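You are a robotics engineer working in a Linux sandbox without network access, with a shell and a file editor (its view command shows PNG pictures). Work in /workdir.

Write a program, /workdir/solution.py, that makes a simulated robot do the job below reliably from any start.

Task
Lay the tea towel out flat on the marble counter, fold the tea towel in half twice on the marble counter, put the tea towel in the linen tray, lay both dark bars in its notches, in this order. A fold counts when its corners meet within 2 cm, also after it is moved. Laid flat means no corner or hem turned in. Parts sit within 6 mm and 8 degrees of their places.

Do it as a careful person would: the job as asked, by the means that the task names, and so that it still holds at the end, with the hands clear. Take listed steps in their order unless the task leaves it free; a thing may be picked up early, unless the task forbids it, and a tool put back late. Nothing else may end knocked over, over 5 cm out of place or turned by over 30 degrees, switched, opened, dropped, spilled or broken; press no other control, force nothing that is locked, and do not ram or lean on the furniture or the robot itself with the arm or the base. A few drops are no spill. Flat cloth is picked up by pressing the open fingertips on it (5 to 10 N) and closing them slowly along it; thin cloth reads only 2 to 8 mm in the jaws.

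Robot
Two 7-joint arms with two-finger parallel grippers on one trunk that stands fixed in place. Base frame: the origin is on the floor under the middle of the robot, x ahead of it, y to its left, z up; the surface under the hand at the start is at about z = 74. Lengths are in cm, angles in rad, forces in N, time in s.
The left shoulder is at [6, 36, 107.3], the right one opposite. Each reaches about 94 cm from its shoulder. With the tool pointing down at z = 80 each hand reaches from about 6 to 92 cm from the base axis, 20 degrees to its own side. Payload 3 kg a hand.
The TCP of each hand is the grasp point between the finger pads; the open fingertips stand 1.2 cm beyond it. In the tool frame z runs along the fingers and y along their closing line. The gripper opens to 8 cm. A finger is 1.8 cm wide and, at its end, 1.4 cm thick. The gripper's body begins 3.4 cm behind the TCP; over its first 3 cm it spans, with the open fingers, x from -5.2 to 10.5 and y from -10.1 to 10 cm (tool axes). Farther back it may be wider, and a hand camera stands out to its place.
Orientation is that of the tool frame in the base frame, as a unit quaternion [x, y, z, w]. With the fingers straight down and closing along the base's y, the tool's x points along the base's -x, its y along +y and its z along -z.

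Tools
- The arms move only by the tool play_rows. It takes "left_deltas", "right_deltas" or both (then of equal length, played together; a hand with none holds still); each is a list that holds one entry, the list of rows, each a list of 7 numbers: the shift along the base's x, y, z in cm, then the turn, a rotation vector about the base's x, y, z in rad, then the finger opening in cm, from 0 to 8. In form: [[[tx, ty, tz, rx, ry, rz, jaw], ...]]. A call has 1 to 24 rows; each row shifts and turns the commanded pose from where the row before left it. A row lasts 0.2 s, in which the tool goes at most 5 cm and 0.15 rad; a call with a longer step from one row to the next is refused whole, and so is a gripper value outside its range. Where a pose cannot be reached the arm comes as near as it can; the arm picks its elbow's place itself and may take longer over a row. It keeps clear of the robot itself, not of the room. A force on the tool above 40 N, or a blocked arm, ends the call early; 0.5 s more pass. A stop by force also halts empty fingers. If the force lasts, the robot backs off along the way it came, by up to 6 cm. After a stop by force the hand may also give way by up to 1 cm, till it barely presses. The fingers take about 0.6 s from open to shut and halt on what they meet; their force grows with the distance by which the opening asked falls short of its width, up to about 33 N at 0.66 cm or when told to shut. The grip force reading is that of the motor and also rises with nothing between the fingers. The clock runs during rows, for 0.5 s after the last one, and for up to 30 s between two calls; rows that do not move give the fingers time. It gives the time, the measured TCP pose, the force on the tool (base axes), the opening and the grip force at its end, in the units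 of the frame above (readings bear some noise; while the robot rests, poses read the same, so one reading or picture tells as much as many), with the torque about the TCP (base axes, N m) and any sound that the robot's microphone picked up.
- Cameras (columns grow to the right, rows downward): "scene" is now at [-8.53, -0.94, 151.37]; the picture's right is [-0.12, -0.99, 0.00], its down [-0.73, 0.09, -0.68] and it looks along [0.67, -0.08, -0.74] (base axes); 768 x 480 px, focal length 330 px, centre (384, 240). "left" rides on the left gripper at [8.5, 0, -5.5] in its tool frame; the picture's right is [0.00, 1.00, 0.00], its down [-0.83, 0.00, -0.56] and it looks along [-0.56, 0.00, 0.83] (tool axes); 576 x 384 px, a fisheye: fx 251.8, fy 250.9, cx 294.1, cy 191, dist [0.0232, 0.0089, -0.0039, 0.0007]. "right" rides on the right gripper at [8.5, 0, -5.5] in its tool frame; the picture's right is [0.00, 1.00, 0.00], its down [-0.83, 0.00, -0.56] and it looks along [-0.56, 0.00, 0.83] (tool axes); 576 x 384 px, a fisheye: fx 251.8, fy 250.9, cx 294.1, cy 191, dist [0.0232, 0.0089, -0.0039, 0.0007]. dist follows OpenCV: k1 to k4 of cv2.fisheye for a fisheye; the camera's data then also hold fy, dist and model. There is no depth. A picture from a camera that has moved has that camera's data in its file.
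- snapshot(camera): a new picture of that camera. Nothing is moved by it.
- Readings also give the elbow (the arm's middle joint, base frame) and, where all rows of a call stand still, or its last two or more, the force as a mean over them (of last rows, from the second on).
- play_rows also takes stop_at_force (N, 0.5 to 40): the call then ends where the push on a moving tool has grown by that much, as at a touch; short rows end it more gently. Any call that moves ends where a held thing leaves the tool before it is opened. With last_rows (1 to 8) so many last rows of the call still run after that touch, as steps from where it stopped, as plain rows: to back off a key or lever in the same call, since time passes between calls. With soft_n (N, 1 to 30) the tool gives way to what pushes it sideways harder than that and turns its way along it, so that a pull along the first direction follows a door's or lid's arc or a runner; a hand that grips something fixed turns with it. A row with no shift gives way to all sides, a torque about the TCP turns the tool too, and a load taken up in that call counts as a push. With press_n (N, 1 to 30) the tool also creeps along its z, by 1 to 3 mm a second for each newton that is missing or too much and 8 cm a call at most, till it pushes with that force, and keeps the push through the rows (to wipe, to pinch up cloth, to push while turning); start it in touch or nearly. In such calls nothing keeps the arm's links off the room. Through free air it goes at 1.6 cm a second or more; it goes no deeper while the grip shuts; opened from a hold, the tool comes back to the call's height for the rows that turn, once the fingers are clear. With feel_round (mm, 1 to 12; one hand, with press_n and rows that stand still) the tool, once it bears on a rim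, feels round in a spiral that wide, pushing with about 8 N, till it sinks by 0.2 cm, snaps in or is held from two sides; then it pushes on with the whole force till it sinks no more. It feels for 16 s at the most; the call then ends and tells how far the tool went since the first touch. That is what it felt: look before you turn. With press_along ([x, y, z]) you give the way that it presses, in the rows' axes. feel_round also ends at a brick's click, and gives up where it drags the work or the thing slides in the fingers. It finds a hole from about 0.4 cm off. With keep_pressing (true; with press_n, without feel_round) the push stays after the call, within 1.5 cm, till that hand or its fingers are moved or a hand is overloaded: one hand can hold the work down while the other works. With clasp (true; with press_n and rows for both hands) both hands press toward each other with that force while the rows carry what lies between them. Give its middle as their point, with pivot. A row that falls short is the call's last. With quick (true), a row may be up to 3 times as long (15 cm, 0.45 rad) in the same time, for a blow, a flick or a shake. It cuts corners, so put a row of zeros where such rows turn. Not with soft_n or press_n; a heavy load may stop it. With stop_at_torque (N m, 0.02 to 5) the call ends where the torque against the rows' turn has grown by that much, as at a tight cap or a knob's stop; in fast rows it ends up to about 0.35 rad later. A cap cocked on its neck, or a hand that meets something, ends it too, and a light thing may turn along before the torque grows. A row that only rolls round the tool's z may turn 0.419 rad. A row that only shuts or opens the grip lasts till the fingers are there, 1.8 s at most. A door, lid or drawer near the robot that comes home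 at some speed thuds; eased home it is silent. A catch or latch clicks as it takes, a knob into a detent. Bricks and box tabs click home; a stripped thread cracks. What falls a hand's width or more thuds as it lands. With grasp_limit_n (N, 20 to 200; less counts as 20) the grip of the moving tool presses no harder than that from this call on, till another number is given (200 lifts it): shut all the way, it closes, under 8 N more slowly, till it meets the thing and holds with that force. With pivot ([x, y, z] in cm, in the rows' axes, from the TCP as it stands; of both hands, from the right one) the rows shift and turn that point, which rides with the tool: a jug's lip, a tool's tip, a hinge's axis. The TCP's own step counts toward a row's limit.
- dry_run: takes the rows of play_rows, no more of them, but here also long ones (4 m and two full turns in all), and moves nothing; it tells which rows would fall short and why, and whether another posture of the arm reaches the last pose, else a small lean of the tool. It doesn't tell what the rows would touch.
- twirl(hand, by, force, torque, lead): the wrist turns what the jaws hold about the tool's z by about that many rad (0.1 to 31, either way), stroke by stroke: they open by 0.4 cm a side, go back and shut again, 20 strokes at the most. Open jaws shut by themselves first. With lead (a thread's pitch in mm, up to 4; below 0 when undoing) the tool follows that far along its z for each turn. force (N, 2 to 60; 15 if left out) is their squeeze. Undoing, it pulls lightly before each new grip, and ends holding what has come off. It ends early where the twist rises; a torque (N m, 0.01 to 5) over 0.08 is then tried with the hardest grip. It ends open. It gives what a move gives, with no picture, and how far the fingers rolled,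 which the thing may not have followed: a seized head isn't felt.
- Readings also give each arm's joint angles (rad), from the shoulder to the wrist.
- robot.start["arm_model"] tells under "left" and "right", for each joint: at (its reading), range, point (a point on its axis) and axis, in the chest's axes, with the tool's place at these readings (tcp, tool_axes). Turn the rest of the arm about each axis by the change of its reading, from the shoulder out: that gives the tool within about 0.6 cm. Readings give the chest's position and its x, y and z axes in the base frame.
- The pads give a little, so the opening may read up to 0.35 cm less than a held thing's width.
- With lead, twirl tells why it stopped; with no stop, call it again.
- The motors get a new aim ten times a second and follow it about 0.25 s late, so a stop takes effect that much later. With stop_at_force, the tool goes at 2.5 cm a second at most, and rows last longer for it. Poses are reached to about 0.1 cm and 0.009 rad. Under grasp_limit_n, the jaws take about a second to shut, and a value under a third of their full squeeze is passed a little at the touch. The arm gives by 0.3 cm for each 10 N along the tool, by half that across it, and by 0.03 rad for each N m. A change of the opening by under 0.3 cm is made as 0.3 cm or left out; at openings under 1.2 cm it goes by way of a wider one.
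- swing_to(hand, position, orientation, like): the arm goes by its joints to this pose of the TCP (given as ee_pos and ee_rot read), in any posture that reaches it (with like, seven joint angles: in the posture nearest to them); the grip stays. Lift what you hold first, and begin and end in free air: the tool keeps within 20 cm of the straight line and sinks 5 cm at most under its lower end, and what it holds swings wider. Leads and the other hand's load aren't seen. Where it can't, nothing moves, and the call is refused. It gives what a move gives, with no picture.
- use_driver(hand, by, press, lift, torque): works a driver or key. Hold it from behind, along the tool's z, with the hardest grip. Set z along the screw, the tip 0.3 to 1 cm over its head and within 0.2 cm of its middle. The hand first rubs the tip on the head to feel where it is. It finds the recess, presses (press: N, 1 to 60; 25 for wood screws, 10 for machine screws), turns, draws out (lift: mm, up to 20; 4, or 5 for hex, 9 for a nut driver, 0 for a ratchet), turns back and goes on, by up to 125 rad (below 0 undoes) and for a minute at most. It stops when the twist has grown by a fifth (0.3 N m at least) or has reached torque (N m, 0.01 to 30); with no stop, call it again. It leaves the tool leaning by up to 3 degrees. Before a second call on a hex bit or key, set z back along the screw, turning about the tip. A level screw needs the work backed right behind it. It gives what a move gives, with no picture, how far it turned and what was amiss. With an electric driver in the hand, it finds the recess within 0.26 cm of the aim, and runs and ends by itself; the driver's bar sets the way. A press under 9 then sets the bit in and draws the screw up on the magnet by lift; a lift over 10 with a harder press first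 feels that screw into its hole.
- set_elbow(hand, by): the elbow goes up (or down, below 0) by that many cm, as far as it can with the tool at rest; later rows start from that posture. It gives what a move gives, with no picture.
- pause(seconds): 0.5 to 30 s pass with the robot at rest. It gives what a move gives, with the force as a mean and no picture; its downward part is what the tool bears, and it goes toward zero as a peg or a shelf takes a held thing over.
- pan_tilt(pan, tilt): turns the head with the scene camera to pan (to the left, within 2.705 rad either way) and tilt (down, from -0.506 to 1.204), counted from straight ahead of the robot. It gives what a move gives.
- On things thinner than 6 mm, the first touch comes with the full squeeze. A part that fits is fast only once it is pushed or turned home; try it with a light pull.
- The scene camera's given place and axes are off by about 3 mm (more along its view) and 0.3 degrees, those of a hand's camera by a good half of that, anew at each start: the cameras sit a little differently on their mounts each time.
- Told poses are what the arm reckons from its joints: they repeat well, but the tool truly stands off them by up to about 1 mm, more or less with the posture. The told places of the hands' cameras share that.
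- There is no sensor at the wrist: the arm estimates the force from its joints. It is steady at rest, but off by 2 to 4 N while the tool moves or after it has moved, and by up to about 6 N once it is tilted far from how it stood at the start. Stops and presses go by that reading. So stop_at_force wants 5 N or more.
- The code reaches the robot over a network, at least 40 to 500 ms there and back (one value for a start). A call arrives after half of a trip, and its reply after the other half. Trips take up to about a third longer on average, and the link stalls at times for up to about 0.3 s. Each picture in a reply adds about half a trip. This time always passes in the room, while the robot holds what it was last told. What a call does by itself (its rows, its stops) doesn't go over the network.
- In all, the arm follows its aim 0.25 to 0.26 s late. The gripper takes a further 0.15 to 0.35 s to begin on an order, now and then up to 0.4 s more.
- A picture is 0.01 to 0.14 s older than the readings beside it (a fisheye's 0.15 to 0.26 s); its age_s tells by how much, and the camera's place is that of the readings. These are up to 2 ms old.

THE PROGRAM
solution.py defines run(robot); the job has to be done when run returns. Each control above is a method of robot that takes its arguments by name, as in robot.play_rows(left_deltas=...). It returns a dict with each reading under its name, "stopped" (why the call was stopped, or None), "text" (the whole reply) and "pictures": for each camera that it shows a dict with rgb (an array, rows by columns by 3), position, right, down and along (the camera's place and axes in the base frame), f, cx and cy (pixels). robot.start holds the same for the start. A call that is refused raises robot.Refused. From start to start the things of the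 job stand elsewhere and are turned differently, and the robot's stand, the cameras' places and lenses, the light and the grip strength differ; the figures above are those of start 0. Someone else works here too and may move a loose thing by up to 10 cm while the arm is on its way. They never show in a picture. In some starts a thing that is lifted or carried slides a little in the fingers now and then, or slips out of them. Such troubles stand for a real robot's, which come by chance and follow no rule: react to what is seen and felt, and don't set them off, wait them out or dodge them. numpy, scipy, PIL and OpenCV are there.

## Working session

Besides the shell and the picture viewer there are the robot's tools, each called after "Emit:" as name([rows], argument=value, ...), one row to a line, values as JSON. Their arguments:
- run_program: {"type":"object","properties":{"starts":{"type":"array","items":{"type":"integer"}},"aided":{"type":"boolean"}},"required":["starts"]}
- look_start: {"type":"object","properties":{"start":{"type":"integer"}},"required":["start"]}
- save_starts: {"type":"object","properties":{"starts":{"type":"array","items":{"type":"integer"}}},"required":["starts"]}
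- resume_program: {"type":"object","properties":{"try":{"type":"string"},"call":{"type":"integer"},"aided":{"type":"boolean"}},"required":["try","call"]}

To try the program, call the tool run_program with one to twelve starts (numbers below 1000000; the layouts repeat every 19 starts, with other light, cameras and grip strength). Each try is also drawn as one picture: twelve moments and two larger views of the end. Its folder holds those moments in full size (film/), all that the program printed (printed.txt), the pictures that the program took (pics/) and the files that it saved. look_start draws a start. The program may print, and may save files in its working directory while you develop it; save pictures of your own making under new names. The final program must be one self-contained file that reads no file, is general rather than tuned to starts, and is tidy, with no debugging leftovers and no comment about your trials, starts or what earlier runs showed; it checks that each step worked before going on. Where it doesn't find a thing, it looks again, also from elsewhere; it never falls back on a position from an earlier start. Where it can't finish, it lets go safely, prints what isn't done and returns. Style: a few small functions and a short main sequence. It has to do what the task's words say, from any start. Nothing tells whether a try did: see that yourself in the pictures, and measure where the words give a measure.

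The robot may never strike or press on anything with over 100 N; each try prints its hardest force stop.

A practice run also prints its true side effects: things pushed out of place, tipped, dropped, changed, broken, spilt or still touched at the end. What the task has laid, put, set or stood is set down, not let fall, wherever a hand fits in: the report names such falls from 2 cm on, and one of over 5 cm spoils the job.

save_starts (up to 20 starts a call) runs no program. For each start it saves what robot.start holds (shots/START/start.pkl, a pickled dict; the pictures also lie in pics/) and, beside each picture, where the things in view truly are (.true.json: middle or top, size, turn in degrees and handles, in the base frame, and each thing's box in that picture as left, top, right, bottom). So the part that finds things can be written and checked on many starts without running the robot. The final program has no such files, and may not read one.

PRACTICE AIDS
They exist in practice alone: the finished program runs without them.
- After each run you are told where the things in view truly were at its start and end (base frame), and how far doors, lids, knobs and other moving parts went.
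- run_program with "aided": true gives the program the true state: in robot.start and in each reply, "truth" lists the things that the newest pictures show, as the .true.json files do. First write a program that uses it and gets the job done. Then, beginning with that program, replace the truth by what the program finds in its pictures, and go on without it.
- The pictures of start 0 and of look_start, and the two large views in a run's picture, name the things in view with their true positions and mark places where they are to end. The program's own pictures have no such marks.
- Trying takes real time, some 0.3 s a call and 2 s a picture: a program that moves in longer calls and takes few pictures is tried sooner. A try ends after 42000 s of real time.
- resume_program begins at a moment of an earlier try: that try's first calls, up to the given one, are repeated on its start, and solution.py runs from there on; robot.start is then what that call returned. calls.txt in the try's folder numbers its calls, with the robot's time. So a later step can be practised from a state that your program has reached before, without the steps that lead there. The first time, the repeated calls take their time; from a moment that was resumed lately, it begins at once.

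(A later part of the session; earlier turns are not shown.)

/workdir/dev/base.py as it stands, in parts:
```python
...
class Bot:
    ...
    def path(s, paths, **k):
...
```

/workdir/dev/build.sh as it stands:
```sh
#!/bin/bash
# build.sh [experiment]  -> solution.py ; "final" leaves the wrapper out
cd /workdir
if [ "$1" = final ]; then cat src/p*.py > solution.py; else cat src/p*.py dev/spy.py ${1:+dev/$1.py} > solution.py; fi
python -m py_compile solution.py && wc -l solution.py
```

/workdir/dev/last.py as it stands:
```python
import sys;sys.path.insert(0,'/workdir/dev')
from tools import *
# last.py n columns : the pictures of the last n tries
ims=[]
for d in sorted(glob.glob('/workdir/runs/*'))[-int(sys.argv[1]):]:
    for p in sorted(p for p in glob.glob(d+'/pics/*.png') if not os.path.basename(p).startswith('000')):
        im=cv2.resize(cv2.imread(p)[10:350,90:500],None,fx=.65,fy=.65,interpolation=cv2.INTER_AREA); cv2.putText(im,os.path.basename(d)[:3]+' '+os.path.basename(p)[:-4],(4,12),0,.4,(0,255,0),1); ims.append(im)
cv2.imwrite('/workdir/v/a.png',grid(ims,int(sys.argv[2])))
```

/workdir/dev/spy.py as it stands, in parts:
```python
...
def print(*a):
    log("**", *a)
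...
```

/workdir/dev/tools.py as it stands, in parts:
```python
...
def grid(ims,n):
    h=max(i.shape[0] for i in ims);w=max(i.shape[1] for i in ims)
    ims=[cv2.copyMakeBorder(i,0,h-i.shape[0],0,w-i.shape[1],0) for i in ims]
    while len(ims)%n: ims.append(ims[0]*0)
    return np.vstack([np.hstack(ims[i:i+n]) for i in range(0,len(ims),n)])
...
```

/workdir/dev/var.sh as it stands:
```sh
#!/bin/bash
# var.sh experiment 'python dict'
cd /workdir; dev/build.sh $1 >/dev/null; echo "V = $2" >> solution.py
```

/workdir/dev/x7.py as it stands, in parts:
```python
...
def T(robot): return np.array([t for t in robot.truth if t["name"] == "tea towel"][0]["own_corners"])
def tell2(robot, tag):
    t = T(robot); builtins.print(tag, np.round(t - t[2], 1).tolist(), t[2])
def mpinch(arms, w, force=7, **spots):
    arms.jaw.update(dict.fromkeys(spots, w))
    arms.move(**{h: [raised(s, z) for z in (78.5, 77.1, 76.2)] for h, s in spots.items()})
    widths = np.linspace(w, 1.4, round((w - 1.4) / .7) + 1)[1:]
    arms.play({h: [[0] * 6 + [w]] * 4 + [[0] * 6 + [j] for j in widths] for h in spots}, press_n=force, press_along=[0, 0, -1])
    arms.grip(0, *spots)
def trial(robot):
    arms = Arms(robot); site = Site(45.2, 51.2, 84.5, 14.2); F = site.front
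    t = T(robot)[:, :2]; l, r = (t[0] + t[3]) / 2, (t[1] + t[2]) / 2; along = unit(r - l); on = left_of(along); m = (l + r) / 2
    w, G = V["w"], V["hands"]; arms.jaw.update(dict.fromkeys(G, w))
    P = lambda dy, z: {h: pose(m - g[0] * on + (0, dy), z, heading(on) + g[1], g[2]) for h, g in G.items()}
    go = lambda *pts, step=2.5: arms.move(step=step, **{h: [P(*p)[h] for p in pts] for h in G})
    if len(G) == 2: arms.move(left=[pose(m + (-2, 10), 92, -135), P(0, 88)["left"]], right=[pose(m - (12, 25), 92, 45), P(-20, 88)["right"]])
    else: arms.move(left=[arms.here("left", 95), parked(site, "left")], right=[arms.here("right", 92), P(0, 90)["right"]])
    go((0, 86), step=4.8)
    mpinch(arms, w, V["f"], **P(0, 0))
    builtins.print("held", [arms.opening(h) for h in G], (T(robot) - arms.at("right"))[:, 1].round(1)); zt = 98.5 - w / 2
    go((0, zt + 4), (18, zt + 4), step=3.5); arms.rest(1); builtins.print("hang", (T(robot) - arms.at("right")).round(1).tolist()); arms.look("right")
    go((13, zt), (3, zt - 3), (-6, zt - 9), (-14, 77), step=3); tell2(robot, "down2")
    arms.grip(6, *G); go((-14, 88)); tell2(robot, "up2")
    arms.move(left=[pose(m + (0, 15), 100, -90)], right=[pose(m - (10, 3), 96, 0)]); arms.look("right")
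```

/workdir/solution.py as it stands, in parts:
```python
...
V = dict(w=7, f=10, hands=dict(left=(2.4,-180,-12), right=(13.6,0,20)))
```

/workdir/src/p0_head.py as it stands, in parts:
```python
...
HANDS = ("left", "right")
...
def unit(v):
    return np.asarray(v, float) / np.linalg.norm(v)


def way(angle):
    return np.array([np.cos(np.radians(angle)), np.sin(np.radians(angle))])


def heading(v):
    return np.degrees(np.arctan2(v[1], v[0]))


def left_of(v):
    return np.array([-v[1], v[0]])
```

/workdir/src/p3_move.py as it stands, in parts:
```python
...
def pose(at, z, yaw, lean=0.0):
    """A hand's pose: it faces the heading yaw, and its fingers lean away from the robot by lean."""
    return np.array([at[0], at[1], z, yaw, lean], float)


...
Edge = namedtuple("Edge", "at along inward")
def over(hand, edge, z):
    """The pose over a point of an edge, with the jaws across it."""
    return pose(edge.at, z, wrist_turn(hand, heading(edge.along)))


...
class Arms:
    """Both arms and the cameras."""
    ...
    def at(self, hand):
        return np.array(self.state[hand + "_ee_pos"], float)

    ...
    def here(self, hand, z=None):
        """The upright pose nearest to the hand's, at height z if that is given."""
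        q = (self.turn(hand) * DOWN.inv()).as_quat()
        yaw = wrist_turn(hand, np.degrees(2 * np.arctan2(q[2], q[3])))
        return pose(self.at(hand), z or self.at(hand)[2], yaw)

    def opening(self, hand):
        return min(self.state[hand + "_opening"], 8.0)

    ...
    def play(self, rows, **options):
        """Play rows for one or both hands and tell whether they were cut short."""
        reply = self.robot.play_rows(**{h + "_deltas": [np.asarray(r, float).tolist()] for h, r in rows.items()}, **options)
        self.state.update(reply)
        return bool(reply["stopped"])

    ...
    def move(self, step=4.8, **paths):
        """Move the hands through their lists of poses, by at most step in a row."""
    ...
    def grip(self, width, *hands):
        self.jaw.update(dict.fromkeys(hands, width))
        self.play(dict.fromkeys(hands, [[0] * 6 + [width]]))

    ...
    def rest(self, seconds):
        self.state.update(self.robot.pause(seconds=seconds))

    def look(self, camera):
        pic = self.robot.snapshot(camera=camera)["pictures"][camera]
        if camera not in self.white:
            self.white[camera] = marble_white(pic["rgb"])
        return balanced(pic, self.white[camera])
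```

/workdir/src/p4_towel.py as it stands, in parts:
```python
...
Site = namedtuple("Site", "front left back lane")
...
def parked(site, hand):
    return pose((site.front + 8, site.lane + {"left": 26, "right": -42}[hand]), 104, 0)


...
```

Emit:
resume_program(try="022_start10", call=68, aided=true)

```text
start 10: the program ran to its end; ended at 163 s after 9 calls; force stops 0; side effects: tea towel is still touched; picture: runs/028_start10/film.png
truly, at the start (base frame, cm): tea towel middle [63.5, 40.9, 75.9], its own corners [[47.8, 39.8, 74.1], [59.5, 34.5, 74.1], [73.6, 47.8, 74.1], [64.0, 48.0, 74.3]], 23% lying open; marble counter top [74.9, 1.0, 74.0], turned 90.0 degrees; linen tray top [73.5, -37.0, 74.8], turned -90.0 degrees; dark bar middle [47.9, -31.1, 74.8], turned -93.0 degrees; dark bar middle [55.3, -25.4, 74.8], turned 82.0 degrees; linen tray middle [73.5, -37.0, 76.3], turned -90.0 degrees; mailer leaflet middle [92.6, 14.0, 88.7], turned -85.0 degrees
truly, at the end (base frame, cm): tea towel middle [57.5, 31.4, 88.2], its own corners [[64.8, 33.3, 76.6], [64.8, 31.0, 77.1], [67.4, 30.4, 78.5], [65.2, 33.8, 77.6]], 6% lying open; marble counter top [74.9, 1.0, 74.0], turned 90.0 degrees; linen tray top [73.5, -37.0, 74.8], turned -90.0 degrees; dark bar middle [47.9, -31.1, 74.8], turned -93.0 degrees; dark bar middle [55.3, -25.4, 74.8], turned 82.0 degrees; wing nut middle [55.0, 57.5, 75.2], turned -120.0 degrees; mailer leaflet middle [92.6, 14.0, 88.7], turned -85.0 degrees; pusher block middle [74.0, 57.5, 75.8], turned -90.0 degrees; thick washer middle [66.5, 58.5, 74.4], turned -90.0 degrees; wing nut middle [59.5, 64.5, 75.2], turned -70.0 degrees; thick washer middle [67.5, 65.0, 74.4], turned -90.0 degrees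; follower disc middle [78.0, 65.0, 75.8], turned -90.0 degrees
truly, parts that move: blue mailer front wall turns from 90 (shut) to 0 (open) degrees: 0 at the start, 0 to 0 on the way, 0 at the end; blue mailer right front ear turns from 90 (shut) to 0 (open) degrees: -0 at the start, -0 to -0 on the way, -0 at the end; blue mailer right outer wall turns from 90 (shut) to 0 (open) degrees: -0 at the start, -0 to -0 on the way, -0 at the end
held [0.34, 0.43] [ 20.6 -20.2 -19.6  20.1]
hang [[14.1, 0.5, -23.0], [14.2, -1.3, -22.4], [16.8, -2.0, -20.9], [14.6, 1.1, -22.1]]
```

```bash
cd /workdir && dev/var.sh x7 'dict(w=7, f=10, hands=dict(left=(2.4,-180,-12), right=(13.6,0,20)))'
```

```text
(no output)
```

Emit:
resume_program(try="022_start10", call=68, aided=true)

```text
start 10: the program ran to its end; ended at 164 s after 9 calls; force stops 0; side effects: tea towel is still touched; picture: runs/029_start10/film.png
truly, at the start (base frame, cm): tea towel middle [63.5, 40.9, 75.9], its own corners [[47.8, 39.8, 74.1], [59.5, 34.5, 74.1], [73.6, 47.8, 74.1], [64.0, 48.0, 74.3]], 23% lying open; marble counter top [74.9, 1.0, 74.0], turned 90.0 degrees; linen tray top [73.5, -37.0, 74.8], turned -90.0 degrees; dark bar middle [47.9, -31.1, 74.8], turned -93.0 degrees; dark bar middle [55.3, -25.4, 74.8], turned 82.0 degrees; linen tray middle [73.5, -37.0, 76.3], turned -90.0 degrees; mailer leaflet middle [92.6, 14.0, 88.7], turned -85.0 degrees
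truly, at the end (base frame, cm): tea towel middle [57.5, 31.3, 88.1], its own corners [[65.1, 33.1, 76.9], [65.4, 31.7, 77.6], [65.7, 31.2, 77.1], [65.4, 34.0, 77.6]], 5% lying open; marble counter top [74.9, 1.0, 74.0], turned 90.0 degrees; linen tray top [73.5, -37.0, 74.8], turned -90.0 degrees; dark bar middle [47.9, -31.1, 74.8], turned -93.0 degrees; dark bar middle [55.3, -25.4, 74.8], turned 82.0 degrees; wing nut middle [55.0, 57.5, 75.2], turned -120.0 degrees; pusher block middle [74.0, 57.5, 75.8], turned -90.0 degrees; mailer leaflet middle [92.6, 14.0, 88.7], turned -85.0 degrees; thick washer middle [66.5, 58.5, 74.4], turned -90.0 degrees; wing nut middle [59.5, 64.5, 75.2], turned -70.0 degrees; thick washer middle [67.5, 65.0, 74.4], turned -90.0 degrees; follower disc middle [78.0, 65.0, 75.8], turned -90.0 degrees
truly, parts that move: blue mailer front wall turns from 90 (shut) to 0 (open) degrees: 0 at the start, 0 to 0 on the way, 0 at the end; blue mailer right front ear turns from 90 (shut) to 0 (open) degrees: -0 at the start, -0 to -0 on the way, -0 at the end; blue mailer right outer wall turns from 90 (shut) to 0 (open) degrees: -0 at the start, -0 to -0 on the way, -0 at the end
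held [0.41, 0.48] [ 19.5 -19.5 -19.8  19.1]
hang [[12.8, 2.6, -21.4], [13.1, 1.6, -20.7], [13.4, 1.1, -21.2], [13.1, 3.2, -20.7]]
```

```bash
cd /workdir && python dev/last.py 3 4
```

```text
(no output)
```

View /workdir/v/a.png

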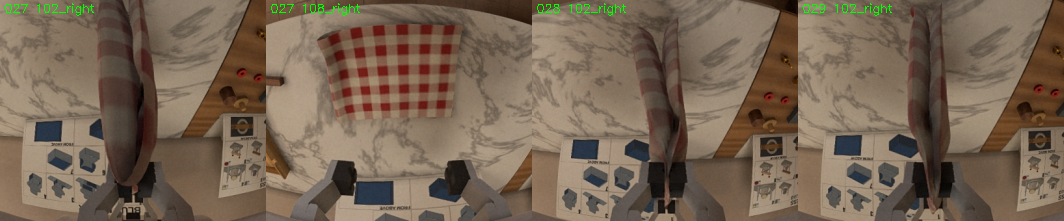

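```bash
cd /workdir && tail -5 runs/028_start10/log.txt | cut -c1-420; tail -4 runs/029_start10/log.txt | cut -c1-420; tail -30 runs/027_start10/log.txt | cut -c1-200
```

```text
8 [0] look right
      T [[64.7,32.0,76.5],[64.8,30.2,77.1],[67.3,30.0,78.6],[65.2,32.5,77.4]] 0.06 99.7
9 [163] <lambda>>move L[63.4,31.7,99.5] F[0,0,0] o0.31 R[50.6,31.5,99.4] F[1,2,0] o0.29 STOP stopped in row 1 (left hand): the arm was blocked (arm near the other 
      T [[64.8,32.8,76.5],[64.8,30.7,77.1],[67.4,30.2,78.5],[65.2,33.3,77.5]] 0.06 99.7
**  753, in <lambda>     go = lambda *pts, step=2.5: arms.move(step=step, **{h: [P(*p)[h] for p in pts] for h in G})                                 ~~~~~~~~~^^^^^^^^^^^^^^^^^^^^^^^^^^^^^^^^^^^^^^^^^^^^^^^^^^^^^^   File "solution.py", line 405, in move     raise Trouble(self.state["stopped"].split(";")[0]) <run_path>.Trouble: stopped in row 1 (left hand): the arm was blocked (arm near the other arm) 
      T [[65.0,33.6,77.0],[65.4,32.4,77.7],[65.7,31.9,77.2],[65.4,34.0,77.6]] 0.04 99.9
9 [164] <lambda>>move L[63.4,31.6,98.4] F[-1,0,0] o0.38 R[52.2,31.4,98.4] F[0,1,1] o0.46 STOP stopped in row 1 (left hand): the arm was blocked (arm near the other 
      T [[65.1,33.1,76.9],[65.4,31.6,77.6],[65.8,31.1,77.1],[65.3,34.1,77.7]] 0.05 99.9
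**  753, in <lambda>     go = lambda *pts, step=2.5: arms.move(step=step, **{h: [P(*p)[h] for p in pts] for h in G})                                 ~~~~~~~~~^^^^^^^^^^^^^^^^^^^^^^^^^^^^^^^^^^^^^^^^^^^^^^^^^^^^^^   File "solution.py", line 405, in move     raise Trouble(self.state["stopped"].split(";")[0]) <run_path>.Trouble: stopped in row 1 (left hand): the arm was blocked (arm near the other arm) 
1 [143] move L[63.4,13.6,88.0] F[0,0,0] o5.02 R[53.7,-6.4,88.0] F[2,0,1] o4.99
      T [[65.7,36.4,74.5],[65.7,-8.7,74.1],[66.2,-9.2,74.1],[66.0,35.9,74.9]] 0.51 75.6
2 [145] <lambda>>move L[63.6,13.6,86.0] F[1,-1,1] o5.02 R[53.8,13.6,86.0] F[0,0,1] o4.99
3 [147] mpinch>move L[63.5,13.6,76.2] F[0,-1,1] o5.02 R[53.7,13.6,76.2] F[0,2,0] o4.99
4 [149] mpinch L[63.6,13.5,75.6] F[-1,-1,7] o1.37 R[53.8,13.6,75.7] F[1,0,7] o1.32
      T [[66.2,34.4,74.5],[65.7,-6.9,74.1],[66.2,-7.3,74.2],[66.5,33.9,74.9]] 0.46 77.6
5 [155] mpinch>grip L[63.6,13.5,75.7] F[-1,0,6] o0.55 R[53.8,13.6,75.7] F[2,-1,7] o0.41
      T [[66.2,34.3,74.5],[65.7,-6.9,74.1],[66.2,-7.3,74.2],[66.4,33.8,74.9]] 0.46 77.1
6 [160] <lambda>>move L[63.4,31.6,99.7] F[0,0,-1] o0.26 R[53.6,31.5,99.6] F[2,1,0] o0.38
      T [[64.4,34.7,76.8],[65.1,32.4,77.6],[66.3,32.5,77.7],[64.6,35.8,77.7]] 0.06 100.1
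7 [162] rest
      T [[64.4,33.7,76.6],[65.1,30.7,77.5],[66.3,30.7,77.6],[64.8,34.6,77.5]] 0.05 100.1
8 [0] look right
      T [[64.4,33.1,76.6],[65.1,30.2,77.5],[66.3,30.2,77.6],[64.8,33.8,77.4]] 0.05 100.1
9 [167] <lambda>>move L[63.6,-0.3,77.0] F[-1,-1,2] o0.26 R[53.7,-0.5,77.0] F[0,1,1] o0.38
      T [[65.1,20.9,75.8],[64.4,19.3,74.8],[66.3,18.1,74.3],[64.9,20.6,75.9]] 0.25 77.9
10 [169] grip L[63.6,-0.2,76.9] F[-1,-1,0] o5.95 R[53.7,-0.5,77.0] F[0,1,1] o6.05
      T [[65.1,20.9,75.8],[64.4,19.3,74.8],[66.3,18.1,74.3],[64.9,20.6,75.9]] 0.26 77.4
11 [170] <lambda>>move L[63.5,-0.5,88.0] F[0,-2,0] o5.95 R[53.7,-0.5,88.0] F[0,1,0] o6.05
12 [174] move L[65.9,28.6,100.0] F[-1,0,0] o5.95 R[56.0,10.6,96.1] F[1,2,0] o6.05
13 [0] look right
```

```bash
cd /workdir && python - <<'EOF'
s=open('dev/x7.py').read()
i=s.index('def trial')
s=s[:i]+'''def trial(robot):
    arms = Arms(robot); site = Site(45.2, 51.2, 84.5, 14.2); F = site.front
    t = T(robot)[:, :2]; l, r = (t[0] + t[3]) / 2, (t[1] + t[2]) / 2; along = unit(r - l); on = left_of(along)
    w, (a, b) = V["w"], V["at"]; m = (l + r) / 2 - (a + b) / 2 * on + V["off"] * along; half = (b - a) / 2; arms.jaw.update(left=w, right=w); A = heading(on)
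    def P(at, z, angle): return {"left": pose(at + half * way(angle), z, angle - 180, -V["lean"][0]), "right": pose(at - half * way(angle), z, angle, V["lean"][1])}
    go = lambda *pts, step=2.5: arms.move(step=step, **{h: [P(*p)[h] for p in pts] for h in HANDS})
    arms.move(left=[pose(m + (4, 10), 92, -135), P(m, 88, A)["left"]], right=[pose(m - (4, 25), 92, 45), P(m - (0, 20), 88, A)["right"]])
    go((m, 86, A), step=4.8)
    mpinch(arms, w, V["f"], **P(m, 0, A))
    builtins.print("held", [arms.opening(h) for h in HANDS], (T(robot) - arms.at("right"))[:, 1].round(1)); zt = 98.5 - w / 2
    y = 6; X = lambda dx: np.array([F + dx, y])
    go((m, zt + 4, A), (X(22), zt + 4, 45), (X(36), zt + 4, 90), step=3.5); arms.rest(1); builtins.print("hang", (T(robot) - arms.at("right")).round(1).tolist()); arms.look("right")
    go((X(31), zt, 90), (X(21), zt - 3, 90), (X(12), zt - 9, 90), (X(5), V["z"], 90), step=3); tell2(robot, "down2")
    arms.grip(6, *HANDS); go((X(5), 88, 90)); tell2(robot, "up2")
    arms.move(left=[pose((F + 8, 35), 100, -45)], right=[pose((F + 6, y), 96, 0)]); arms.look("right")
'''
open('dev/x8.py','w').write(s)
EOF
dev/var.sh x8 'dict(w=7, f=10, at=(2.4,13.6), lean=(16,16), off=0.7, z=77)'
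```

```text
(no output)
```

Emit:
resume_program(try="022_start10", call=68, aided=true)

```text
start 10: the program ran to its end; ended at 174 s after 13 calls; force stops 0; side effects: none; picture: runs/030_start10/film.png
truly, at the start (base frame, cm): tea towel middle [63.5, 40.9, 75.9], its own corners [[47.8, 39.8, 74.1], [59.5, 34.5, 74.1], [73.6, 47.8, 74.1], [64.0, 48.0, 74.3]], 23% lying open; marble counter top [74.9, 1.0, 74.0], turned 90.0 degrees; linen tray top [73.5, -37.0, 74.8], turned -90.0 degrees; dark bar middle [47.9, -31.1, 74.8], turned -93.0 degrees; dark bar middle [55.3, -25.4, 74.8], turned 82.0 degrees; linen tray middle [73.5, -37.0, 76.3], turned -90.0 degrees; mailer leaflet middle [92.6, 14.0, 88.7], turned -85.0 degrees
truly, at the end (base frame, cm): tea towel middle [57.8, 6.8, 74.5], its own corners [[69.2, 14.5, 74.1], [69.3, 15.2, 74.1], [67.2, 18.1, 74.1], [66.1, 15.5, 74.1]], 28% lying open; marble counter top [74.9, 1.0, 74.0], turned 90.0 degrees; linen tray top [73.5, -37.0, 74.8], turned -90.0 degrees; dark bar middle [47.9, -31.1, 74.8], turned -93.0 degrees; dark bar middle [55.3, -25.4, 74.8], turned 82.0 degrees; wing nut middle [55.0, 57.5, 75.2], turned -120.0 degrees; thick washer middle [66.5, 58.5, 74.4], turned -90.0 degrees; pusher block middle [74.0, 57.5, 75.8], turned -90.0 degrees; wing nut middle [59.5, 64.5, 75.2], turned -70.0 degrees; thick washer middle [67.5, 65.0, 74.4], turned -90.0 degrees; mailer leaflet middle [92.6, 14.0, 88.7], turned -85.0 degrees
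truly, parts that move: blue mailer front wall turns from 90 (shut) to 0 (open) degrees: 0 at the start, 0 to 0 on the way, 0 at the end; blue mailer right front ear turns from 90 (shut) to 0 (open) degrees: -0 at the start, -0 to -0 on the way, -0 at the end; blue mailer right outer wall turns from 90 (shut) to 0 (open) degrees: -0 at the start, -0 to -0 on the way, -0 at the end; blue mailer right inner wall turns from 90 (shut) to 0 (open) degrees: -0 at the start, -0 to -0 on the way, -0 at the end
held [0.55, 0.41] [ 20.  -19.  -18.6  19.5]
hang [[-1.6, 12.3, -21.6], [0.2, 12.5, -21.2], [-0.5, 14.6, -19.4], [-2.7, 13.1, -20.5]]
down2 [[2.0, -3.5, 0.0], [2.1, -2.8, 0.0], [0.0, 0.0, 0.0], [-1.1, -2.5, 0.0]] [67.2 18.  74.1]
up2 [[2.0, -3.6, 0.0], [2.1, -2.9, 0.0], [0.0, 0.0, 0.0], [-1.1, -2.6, 0.0]] [67.2 18.1 74.1]
```

```bash
cd /workdir && dev/var.sh x8 'dict(w=7, f=10, at=(2.4,15), lean=(16,16), off=0.7, z=78.5)'
```

```text
(no output)
```

Emit:
resume_program(try="022_start10", call=68, aided=true)

```text
start 10: the program ran to its end; ended at 175 s after 13 calls; force stops 0; side effects: none; picture: runs/031_start10/film.png
truly, at the start (base frame, cm): tea towel middle [63.5, 40.9, 75.9], its own corners [[47.8, 39.8, 74.1], [59.5, 34.5, 74.1], [73.6, 47.8, 74.1], [64.0, 48.0, 74.3]], 23% lying open; marble counter top [74.9, 1.0, 74.0], turned 90.0 degrees; linen tray top [73.5, -37.0, 74.8], turned -90.0 degrees; dark bar middle [47.9, -31.1, 74.8], turned -93.0 degrees; dark bar middle [55.3, -25.4, 74.8], turned 82.0 degrees; linen tray middle [73.5, -37.0, 76.3], turned -90.0 degrees; mailer leaflet middle [92.6, 14.0, 88.7], turned -85.0 degrees
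truly, at the end (base frame, cm): tea towel middle [57.8, 7.1, 74.6], its own corners [[68.5, 15.5, 74.1], [68.6, 15.7, 74.2], [68.4, 16.9, 74.1], [66.0, 16.4, 74.1]], 26% lying open; marble counter top [74.9, 1.0, 74.0], turned 90.0 degrees; linen tray top [73.5, -37.0, 74.8], turned -90.0 degrees; dark bar middle [47.9, -31.1, 74.8], turned -93.0 degrees; dark bar middle [55.3, -25.4, 74.8], turned 82.0 degrees; wing nut middle [55.0, 57.5, 75.2], turned -120.0 degrees; thick washer middle [66.5, 58.5, 74.4], turned -90.0 degrees; pusher block middle [74.0, 57.5, 75.8], turned -90.0 degrees; wing nut middle [59.5, 64.5, 75.2], turned -70.0 degrees; thick washer middle [67.5, 65.0, 74.4], turned -90.0 degrees; mailer leaflet middle [92.6, 14.0, 88.7], turned -85.0 degrees
truly, parts that move: blue mailer front wall turns from 90 (shut) to 0 (open) degrees: 0 at the start, 0 to 0 on the way, 0 at the end; blue mailer right front ear turns from 90 (shut) to 0 (open) degrees: -0 at the start, -0 to -0 on the way, -0 at the end; blue mailer right outer wall turns from 90 (shut) to 0 (open) degrees: -0 at the start, -0 to -0 on the way, -0 at the end
held [0.46, 0.48] [ 20.1 -18.9 -19.3  19.7]
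hang [[-2.5, 13.5, -22.1], [-1.4, 13.7, -21.5], [-1.2, 14.9, -21.0], [-3.1, 14.7, -20.8]]
down2 [[0.1, -1.4, 0.0], [0.2, -1.2, 0.1], [0.0, 0.0, 0.0], [-2.4, -0.5, 0.0]] [68.5 16.9 74.1]
up2 [[0.1, -1.4, 0.0], [0.2, -1.2, 0.1], [0.0, 0.0, 0.0], [-2.4, -0.5, 0.0]] [68.4 16.9 74.1]
```

```bash
cd /workdir && python dev/last.py 2 4; grep -h STOP runs/03[01]*/log.txt | cut -c1-200
```

```text
(no output)
```

View /workdir/v/a.png

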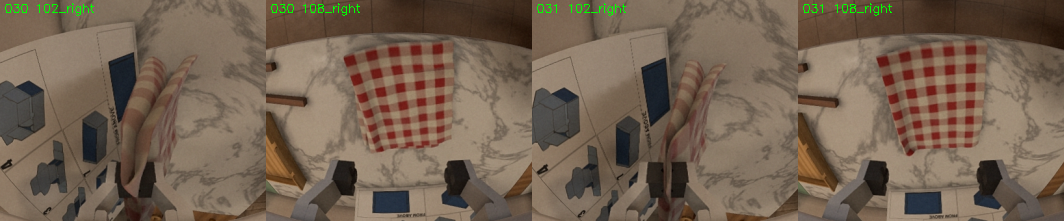

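```bash
cd /workdir && ls -d runs/00[5-9]* runs/01[0-3]*; for r in 007 008 009 010 011; do echo "== $r"; cat runs/${r}_*/printed.txt | cut -c1-220 | tail -12; done; cat dev/e6.py | tail -32
```

```text
runs/005_start0
runs/005_start12
runs/005_start18
runs/005_start2
runs/005_start3
runs/005_start6
runs/006_start2
runs/007_start2
runs/008_start2
runs/009_start2
runs/010_start2
runs/011_start2
runs/012_start2
runs/013_start2
== 007
[[73.4, 34.4, 76.5], [75.1, -9.9, 74.9], [44.3, -11.1, 74.5], [43.4, 34.5, 74.8]] 0.91 76.5
[[58.4, 34.4, 75.3], [59.9, -10.2, 75.4], [59.2, -10.5, 74.3], [59.9, 34.4, 75.7]] 0.47 75.7
[[58.6, -9.5, 74.3], [59.8, -8.3, 74.5], [59.0, -8.5, 74.2], [60.4, -9.7, 74.5]] 0.24 76.5
== 008
{'centre': [68.6, -34.5, 76.2], 'top_z': 79.4, 'own_corners': [[61.9, -45.3, 75.0], [73.4, -29.0, 75.2], [72.3, -29.1, 74.4], [62.2, -42.7, 74.9]]}
{'yaw': -90.0}
{'centre': [68.5, -42.0, 76.3], 'yaw': -90.0, 'tilt': 0}
{'centre': [45.6, -32.2, 74.8], 'yaw': -95.0, 'tilt': 0}
{'centre': [50.4, -37.3, 74.8], 'yaw': -91.0, 'tilt': 0}
{'centre': [68.3, -34.5, 76.2], 'top_z': 79.3, 'own_corners': [[61.9, -45.3, 75.1], [73.1, -29.5, 75.1], [72.2, -29.5, 74.3], [62.2, -42.7, 74.9]]}
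{'yaw': -90.0}
{'centre': [68.1, -42.0, 76.3], 'yaw': -90.0, 'tilt': 0}
{'centre': [62.1, -41.9, 78.1], 'yaw': -90.0, 'tilt': 1}
{'centre': [73.8, -42.1, 78.8], 'yaw': -89.0, 'tilt': 4}
== 009
[[77.7, -34.6, 74.9], [76.9, -41.2, 74.9], [77.0, -33.9, 74.9], [78.9, -35.0, 75.4]] 78.8 0.22
== 010
[[59.3, -45.5, 74.9], [75.0, -33.8, 74.9], [59.8, -43.1, 75.0], [60.0, -43.7, 74.9]] 78.4 0.26
== 011
[[75.2, -33.8, 74.9], [75.0, -35.7, 75.0], [75.1, -35.1, 75.2], [76.2, -34.0, 75.2]] 79.3 0.22
    both([(F-3, 98, 0), (F+10, 84, 10), (F+24, 80, 30), (F+34, 77, 30)], step=2.5); b.snap("scene"); b.snap("left"); b.snap("right")
    b.move(left=(None, None, 3.5), right=(None, None, 3.5)); b.corners(); b.snap("left"); b.snap("right")
    both([(F+34, 83, 30)])
    C = look(b)
    # fold 1
    o = near_pinch(b, C)
    far = [k for k in range(4) if k not in o]; far = sorted(far, key=lambda k: -C[k, 1])
    yl, yr = b.pos("left")[1], b.pos("right")[1]
    both([(F+0, 82, 0), (F+2, 96, 0)], step=2.5); b.snap("left"); b.snap("right")
    C = np.array(b.thing("tea towel")[0]["own_corners"]); xf = C[far, 0].mean(); print("far", C[far])
    both([(xf-12, 91, 0), (xf-6, 85, 0), (xf-3, 80, 0)], step=2); b.snap("left"); b.snap("right")
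    C = np.array(b.thing("tea towel")[0]["own_corners"]); print("far", C[far])
    curve(b, step=1.5, left=[([C[far[0], 0] - 1.2, C[far[0], 1] - 1.6, 76], tool(-90))], right=[([C[far[1], 0] - 1.2, C[far[1], 1] + 1.6, 76], tool(90))])
    b.snap("left"); b.snap("right")
    b.move(left=(None, None, 4), right=(None, None, 4)); b.corners(); b.snap("left"); b.snap("right")
    b.move(left=(b.pos("left") + [0, 0, 6],), right=(b.pos("right") + [0, 0, 6],))
    C = look(b)
    # fold 2
    l = (C[o[0]] + C[far[0]]) / 2; r = (C[o[1]] + C[far[1]]) / 2
    e = unit(r - l); n = np.array([-e[1], e[0], 0])
    b.move(right=([F+6, cy-40, 104], tool(0)))
    p = l - 8.4 * n + 0.2 * e
    hem_pinch(b, {"left": (p, tool(heading(n)))})
    R = tool(heading(n)); q = r - 8.4 * n
    at = lambda s, z: [*(p + e * s)[:2], z]
    curve(b, left=[(at(1, 82), R), (at(8, 91), R), (at(20, 94), R)]); b.snap("left"); b.snap("scene")
    curve(b, left=[(at(31, 89), R), (at(38, 82), R)]); b.snap("left")
    C = np.array(b.thing("tea towel")[0]["own_corners"]); r = (C[o[1]] + C[far[1]]) / 2; q = r - 8.4 * n - 1.2 * e
    curve(b, step=1.5, left=[([q[0], q[1], 76.4], R)]); b.snap("left")
    b.move(left=(None, None, 4)); b.corners(); b.snap("left")
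    b.move(left=(b.pos("left") + [0, 0, 6],))
    C = look(b)
```

```bash
cd /workdir && head -16 runs/024_start10/log.txt | cut -c1-170; head -18 runs/023_start10/log.txt | cut -c1-170; ls runs/024_start10/pics runs/023_start10/pics | grep png | tr '\n' ' '; python - <<'EOF'
import cv2,glob,sys
sys.path.insert(0,'dev')
from tools import *
ps=sorted(p for p in glob.glob('runs/024_start10/pics/*.png') if '/000' not in p)[:1]+sorted(p for p in glob.glob('runs/023_start10/pics/*.png') if '/000' not in p)[:2]
print(ps)
cv2.imwrite('v/a.png',grid([cv2.resize(cv2.imread(p)[150:384,180:410],None,fx=1.6,fy=1.6,interpolation=cv2.INTER_CUBIC) for p in ps],3))
EOF
```

```text
1 [142] move L[56.9,25.0,95.0] F[-1,-1,-1] o6.0 R[50.0,-15.0,92.0] F[1,0,1] o6.0
      T [[65.7,36.4,74.5],[65.7,-8.7,74.1],[66.2,-9.2,74.1],[66.0,35.9,74.9]] 0.51 75.6
2 [144] move R[53.2,-27.8,104.1] F[1,2,-1] o6.0
3 [148] <lambda>>move L[57.7,-8.2,86.0] F[0,0,0] o4.8
4 [150] mpinch>move L[57.6,-8.3,76.2] F[-1,-1,1] o4.8
5 [153] mpinch L[57.7,-8.3,75.4] F[0,1,6] o1.32
      T [[65.8,34.9,74.5],[65.7,-10.2,74.1],[65.8,-10.8,74.1],[66.0,34.4,74.9]] 0.51 75.6
6 [159] mpinch>grip L[57.7,-8.4,75.4] F[0,1,7] o0.36
      T [[65.7,34.3,74.5],[65.6,-10.6,74.1],[65.5,-11.2,74.1],[66.0,33.8,74.9]] 0.5 75.6
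7 [0] look left
8 [162] <lambda>>move L[57.4,-5.3,98.5] F[-1,-1,0] o0.22
      T [[65.4,26.5,74.6],[54.9,-13.5,75.4],[62.6,-9.4,96.0],[66.0,25.0,75.0]] 0.37 98.6
9 [0] look left
      T [[65.4,26.5,74.6],[54.1,-12.5,75.2],[62.4,-9.6,96.2],[66.0,25.0,75.0]] 0.36 98.7
10 [166] <lambda>>move L[57.6,22.2,77.1] F[0,0,0] o0.22
      T [[65.4,26.5,74.6],[53.6,-1.6,74.1],[65.6,20.2,77.5],[65.9,25.0,75.1]] 0.3 77.5
1 [142] move L[56.9,25.0,95.0] F[-1,-1,-1] o6.0 R[50.0,-15.0,92.0] F[1,0,1] o6.0
      T [[65.7,36.4,74.5],[65.7,-8.7,74.1],[66.2,-9.2,74.1],[66.0,35.9,74.9]] 0.51 75.6
2 [144] move R[51.5,-22.0,88.0] F[1,1,0] o4.8
3 [147] <lambda>>move L[63.4,-8.4,86.0] F[-2,0,0] o4.8 R[51.5,-8.3,86.0] F[1,2,-1] o4.8
4 [148] mpinch>move L[63.3,-8.2,76.2] F[0,0,1] o4.8 R[51.5,-8.2,76.2] F[1,1,0] o4.8
5 [153] mpinch L[63.4,-8.3,75.6] F[1,0,6] o1.37 R[51.5,-8.1,75.6] F[1,2,7] o1.39
      T [[66.2,34.7,74.5],[65.5,-10.8,74.1],[65.5,-10.1,74.6],[66.4,34.3,74.9]] 0.49 75.7
6 [159] mpinch>grip L[63.3,-8.3,75.6] F[1,0,6] o0.43 R[51.5,-8.2,75.6] F[2,2,7] o0.43
      T [[65.9,34.3,74.5],[65.3,-11.0,74.1],[65.2,-9.8,74.6],[66.2,33.8,74.9]] 0.49 76.2
7 [0] look left
8 [0] look right
9 [162] <lambda>>move L[63.2,-5.2,98.6] F[-1,-2,0] o0.24 R[51.5,-5.4,98.6] F[1,0,-2] o0.38
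      T [[64.8,22.9,74.5],[51.1,-7.1,88.2],[65.7,-5.9,97.1],[65.0,22.4,74.9]] 0.33 99.2
10 [0] look left
      T [[64.8,22.9,74.5],[51.0,-7.4,88.3],[65.7,-5.9,97.1],[65.0,22.4,74.9]] 0.33 99.3
11 [166] <lambda>>move L[63.3,19.0,77.6] F[0,-1,1] o0.24 R[51.5,19.1,77.6] F[1,1,0] o0.38
      T [[64.8,22.9,74.5],[50.5,10.6,74.7],[65.7,18.1,76.2],[65.0,22.4,74.9]] 0.26 78.2
12 [0] look left
100_left.png 101_right.png 103_left.png 105_left.png 106_right.png 114_right.png 119_right.png 121_right.png 129_right.png 101_left.png 103_left.png 105_left.png 111_right.png 116_right.png 118_right.png 127_right.png ['runs/024_start10/pics/101_left.png', 'runs/023_start10/pics/100_left.png', 'runs/023_start10/pics/101_right.png']
```

View /workdir/v/a.png

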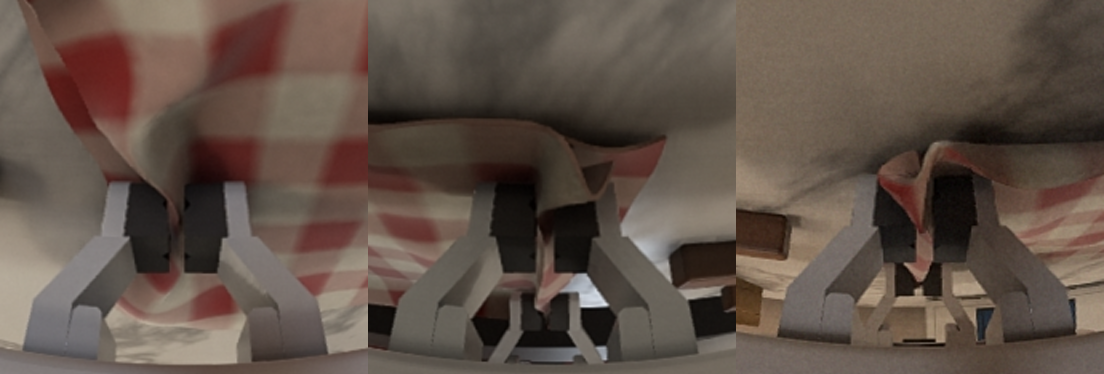

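```bash
cd /workdir && grep -n "def hem_pinch" -A16 dev/e6.py dev/base.py | cut -c1-200; cat > dev/x9.py <<'EOF'
CLEAR, SPAN, TRIES, INSET, HEM_DEPTH = 0.10, 41.0, 3, 1.7, 2.7
def T(robot): return np.array([t for t in robot.truth if t["name"] == "tea towel"][0]["own_corners"])
def trial(robot):
    arms = Arms(robot); S = {"left": 1, "right": -1}; K = {"left": [0, 3], "right": [1, 2]}
    arms.move(left=[pose((57, 36), 88, 0)], right=[pose((57, -9), 88, 0)])
    for depth, w, force, step, static in V["list"]:
        t = T(robot); arms.jaw.update(left=w, right=w)
        c = {h: np.array([t[K[h], 0].mean() - V["x"], t[K[h], 1].mean() - S[h] * (depth - w / 2)]) for h in HANDS}
        pro = [round(S[h] * (t[K[h][0], 1] - t[K[h][1], 1]), 1) for h in HANDS]
        arms.move(**{h: [pose(c[h], z, 0) for z in (78.5, 77.1, 76.2)] for h in HANDS})
        widths = np.linspace(w, 1.4, round((w - 1.4) / step) + 1); d = (widths[0] - widths[1]) / 2 * static
        arms.play({h: [[0] * 6 + [w]] * 4 + [[0, -S[h] * d, 0, 0, 0, 0, j] for j in widths[1:]] for h in HANDS}, press_n=force)
        arms.grip(0, *HANDS); o = [arms.opening(h) for h in HANDS]; p = {h: arms.at(h)[:2] for h in HANDS}
        try: arms.move(step=2.5, **{h: [pose(p[h] - (0, S[h] * 3), 80, 0), pose(p[h] - (0, S[h] * 5), 86, 0)] for h in HANDS})
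        except Trouble as e: builtins.print("lost")
        t = T(robot); builtins.print((depth, w, force, step, static), "lower out", pro, "o", o, [arms.opening(h) for h in HANDS], "z low/up", [(t[K[h], 2] - 74).round(1).tolist() for h in HANDS])
        arms.look("left"); arms.look("right")
        try: arms.move(step=2.5, **{h: [pose(p[h] - (0, S[h] * 2), 80, 0), pose(p[h] + (0, S[h] * 0.5), 76, 0)] for h in HANDS})
        except Trouble as e: builtins.print("lost")
        arms.grip(1.5, *HANDS); arms.play({h: [[0, S[h] * .9, 0, 0, 0, 0, 1.5]] * 3 + [[0, S[h] * .9, 2, 0, 0, 0, 4]] * 2 for h in HANDS}); arms.jaw.update(left=4, right=4)
    builtins.print(T(robot).tolist())
EOF
dev/var.sh x9 'dict(x=8.3, list=[(3,5,14,.5,0),(3,5,7,.5,1),(3,5,14,.5,1),(3.6,5.6,10,.5,1),(4.2,3.4,14,.4,0)])'
```

```text
dev/base.py:133:def hem_pinch(b, G, w=4.4, force=7, z=75.4):
dev/base.py-134-    hs = list(G)
dev/base.py-135-    up = lambda z: {h: (np.array([G[h][0][0], G[h][0][1], z]), G[h][1], w) for h in hs}
dev/base.py-136-    b.move(**up(82)); b.move(step=2.5, **up(z))
dev/base.py-137-    zz = lambda js: {k + "_deltas": [[[0,0,0,0,0,0,float(j)] for j in js]] for k in hs}
dev/base.py-138-    b.call("play_rows", **zz([w]*2 + list(np.linspace(w, 1.4, 5)[1:])), press_n=force); b.note("press")
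dev/base.py-139-    b.call("play_rows", **zz([0])); b.note("shut")
dev/base.py-140-    for h in hs: b.jaw[h] = 0; b.snap(h)
dev/base.py-141-def curve(b, step=2.5, **W):
dev/base.py-142-    pts = {h: [(b.pos(h), b.rot(h))] + [(np.array(p, float), R) for p, R in w] for h, w in W.items()}
dev/base.py-143-    out = {h: [] for h in W}
dev/base.py-144-    for i in range(len(next(iter(W.values())))):
dev/base.py-145-        n = max(max(int(np.ceil(np.linalg.norm(q[i+1][0] - q[i][0]) / step)), int(np.ceil((q[i+1][1] * q[i][1].inv()).magnitude() / .14))) for q in pts.values())
dev/base.py-146-        for h, q in pts.items():
dev/base.py-147-            (p, P), (r, Q) = q[i], q[i+1]
dev/base.py-148-            out[h] += [(p + (r - p) * a, Rot.from_rotvec((Q * P.inv()).as_rotvec() * a) * P, b.jaw[h]) for a in np.arange(1, n + 1) / n]
dev/base.py-149-    b.path(out); b.note("curve")
```

Emit:
resume_program(try="022_start10", call=68, aided=true)

```text
start 10: the program ran to its end; ended at 238 s after 46 calls; force stops 0; side effects: none; picture: runs/032_start10/film.png
truly, at the start (base frame, cm): tea towel middle [63.5, 40.9, 75.9], its own corners [[47.8, 39.8, 74.1], [59.5, 34.5, 74.1], [73.6, 47.8, 74.1], [64.0, 48.0, 74.3]], 23% lying open; marble counter top [74.9, 1.0, 74.0], turned 90.0 degrees; linen tray top [73.5, -37.0, 74.8], turned -90.0 degrees; dark bar middle [47.9, -31.1, 74.8], turned -93.0 degrees; dark bar middle [55.3, -25.4, 74.8], turned 82.0 degrees; linen tray middle [73.5, -37.0, 76.3], turned -90.0 degrees; mailer leaflet middle [92.6, 14.0, 88.7], turned -85.0 degrees
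truly, at the end (base frame, cm): tea towel middle [57.4, 26.7, 74.3], its own corners [[65.8, 49.4, 75.0], [65.6, 6.1, 74.1], [60.0, 5.2, 74.3], [57.2, 41.0, 74.2]], 50% lying open; marble counter top [74.9, 1.0, 74.0], turned 90.0 degrees; linen tray top [73.5, -37.0, 74.8], turned -90.0 degrees; dark bar middle [47.9, -31.1, 74.8], turned -93.0 degrees; dark bar middle [55.3, -25.8, 74.8], turned 82.0 degrees; wing nut middle [55.0, 57.5, 75.2], turned -120.0 degrees; thick washer middle [66.5, 58.5, 74.4], turned -90.0 degrees; wing nut middle [59.5, 64.5, 75.2], turned -70.0 degrees; thick washer middle [67.5, 65.0, 74.4], turned -90.0 degrees; pusher block middle [74.0, 57.5, 75.8], turned -90.0 degrees; follower disc middle [78.0, 65.0, 75.8], turned -90.0 degrees; press bar middle [53.5, 80.0, 74.9], turned -88.0 degrees; press base middle [70.0, 81.0, 81.6], turned -90.0 degrees; mailer leaflet middle [92.6, 14.0, 88.7], turned -85.0 degrees; blue mailer front wall middle [64.5, 0.6, 40.1], turned to 0.0 degrees (shut 90.0, open 0.0); blue mailer right front ear middle [60.8, -9.0, 40.1], turned to -0.0 degrees (shut 90.0, open 0.0)
truly, parts that move: blue mailer right front ear turns from 90 (shut) to 0 (open) degrees: -0 at the start, -0 to -0 on the way, -0 at the end; blue mailer front wall turns from 90 (shut) to 0 (open) degrees: 0 at the start, 0 to 0 on the way, 0 at the end; blue mailer right outer wall turns from 90 (shut) to 0 (open) degrees: -0 at the start, -0 to -0 on the way, -0 at the end; blue mailer right inner wall turns from 90 (shut) to 0 (open) degrees: -0 at the start, -0 to -0 on the way, -0 at the end
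(3, 5, 14, 0.5, 0) lower out [np.float64(0.5), np.float64(-0.5)] o [0.74, 0.65] [0.36, 0.19] z low/up [[8.9, 8.6], [0.1, 7.3]]
lost
(3, 5, 7, 0.5, 1) lower out [np.float64(0.3), np.float64(-0.6)] o [0.48, 0.79] [0.46, 0.19] z low/up [[3.3, 3.9], [0.1, 4.9]]
(3, 5, 14, 0.5, 1) lower out [np.float64(0.0), np.float64(-0.7)] o [0.65, 0.26] [0.5, 0.24] z low/up [[5.5, 7.2], [0.1, 9.3]]
(3.6, 5.6, 10, 0.5, 1) lower out [np.float64(0.6), np.float64(-1.1)] o [0.58, 0.55] [0.5, 0.26] z low/up [[8.8, 7.3], [0.6, 11.6]]
(4.2, 3.4, 14, 0.4, 0) lower out [np.float64(2.5), np.float64(-1.9)] o [0.6, 0.22] [0.19, 0.19] z low/up [[1.0, 1.8], [0.1, 1.3]]
[[65.8, 49.4, 75.0], [65.6, 6.1, 74.1], [60.0, 5.2, 74.3], [57.2, 41.0, 74.2]]
```

```bash
cd /workdir && python dev/last.py 1 4; grep -h STOP runs/032*/log.txt | cut -c1-200
```

```text
14 [178] move L[57.0,34.6,80.2] F[-1,-1,0] o0.46 R[57.6,0.6,80.1] F[1,0,0] o0.19 STOP stopped in row 4 (right hand): the held thing left the tool; the comma
```

View /workdir/v/a.png

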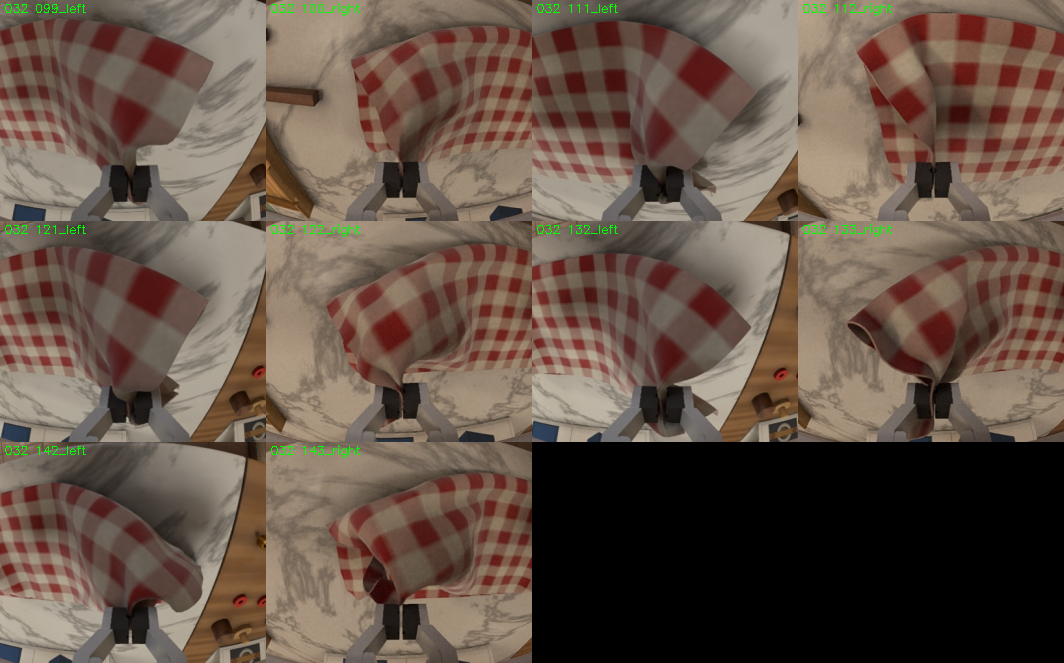

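```bash
cd /workdir && cat > dev/x10.py <<'EOF'
CLEAR, SPAN, TRIES, INSET, HEM_DEPTH = 0.10, 41.0, 3, 1.7, 2.7
def T(robot): return np.array([t for t in robot.truth if t["name"] == "tea towel"][0]["own_corners"])
def tell2(robot, tag):
    t = T(robot); builtins.print(tag, np.round(t - t[2], 1).tolist(), t[2], [x for x in robot.truth if x["name"] == "tea towel"][0]["top_z"])
def sweep(arms, hand, edge, depth, w, force=10, step=.5):
    arms.jaw[hand] = w
    arms.move(**{hand: [over(hand, edge._replace(at=edge.at + (depth - w / 2) * edge.inward), z) for z in (79.5, 77.6, 76.2)]})
    widths = np.linspace(w, 1.4, round((w - 1.4) / step) + 1); d = (widths[0] - widths[1]) / 2
    arms.play({hand: [[0] * 6 + [w]] * 4 + [[*edge.inward * d, 0, 0, 0, 0, j] for j in widths[1:]]}, press_n=force)
    arms.grip(0, hand)
def transfer(robot, arms, site, side):
    t = T(robot)[:, :2].mean(0); edge = Edge(t + (-8.5, side * 22), way(0), way(-90 * side))
    arms.move(left=[arms.here("left", 100), parked(site, "left")]); arms.jaw["right"] = 8
    arms.move(right=[over("right", edge, 90)]); arms.look("right")
    sweep(arms, "right", edge, V["depth"], V["tw"]); tell2(robot, "scooped")
    p = arms.at("right"); m = 22.5 - abs(T(robot)[:, 1].mean() - p[1]); o = arms.opening("right"); tx, ty = 73.5, -37
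    arms.move(step=2.5, right=[pose(p, 80, 0), pose(p - (0, side * 4, 0), 91, 0), pose(p - (0, side * 8, 0), 100, 0)]); tell2(robot, "hang3"); arms.look("right")
    builtins.print("held", o, arms.opening("right"), "m", m, "length", (arms.at("right") - T(robot))[:, 2])
    zt = 97.7 - m; yaw = 90 * side; x = tx + 17
    arms.move(step=3, right=[pose((tx + 8, ty + 14), 101, yaw, 20), pose((x, ty), 101, yaw, 30), pose((x, ty), zt, yaw, 30)]); arms.rest(1); tell2(robot, "behind")
    xe = tx - 11.2 + m
    arms.move(step=2, right=[pose((tx + 10, ty), zt - 1, yaw, 30), pose((xe + 7, ty), 84.5, yaw, 25), pose((xe, ty), 78.5, yaw, 18)])
    arms.grip(7, "right"); arms.move(right=[pose((xe - 2, ty), 88, yaw, 18), pose((tx - 6, ty), 100, 0)]); tell2(robot, "up3"); arms.look("right")
def trial(robot):
    arms = Arms(robot); site = Site(45.2, 51.2, 84.5, 14.2); F = site.front
    t = T(robot)[:, :2]; edge = Edge((t[0] + t[3]) / 2 - (8.5, 0), way(0), way(-90)); arms.jaw["left"] = 5
    arms.move(left=[over("left", edge, 88)], right=[pose((50, -20), 100, 0)])
    sweep(arms, "left", edge, V["d"], V["d"] + 2); p = arms.at("left"); o = arms.opening("left")
    go = lambda *pts: arms.move(step=2.5, left=[pose((x, y), z, 0) for y, z in pts]); x = p[0]
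    go((p[1] - 3, 80), (p[1] - 9, 87), (p[1] - 20, V["h"])); tell2(robot, "lifted"); builtins.print(o, arms.opening("left")); arms.look("left")
    t = T(robot); end = t[[1, 2], 1].mean(); x = t[[1, 2], 0].mean() - 8.5
    go((end + 14, V["h"] - 4), (end + 7, 81)); t = T(robot); end = t[[1, 2], 1].mean()
    go((end + V["d"] - .3, 76.6)); tell2(robot, "down2"); arms.look("left")
    arms.grip(7, "left"); go((end + 2, 88)); tell2(robot, "up2")
    transfer(robot, arms, site, 1)
EOF
dev/var.sh x10 'dict(d=3, h=91, depth=5.5, tw=8)'
```

```text
(no output)
```

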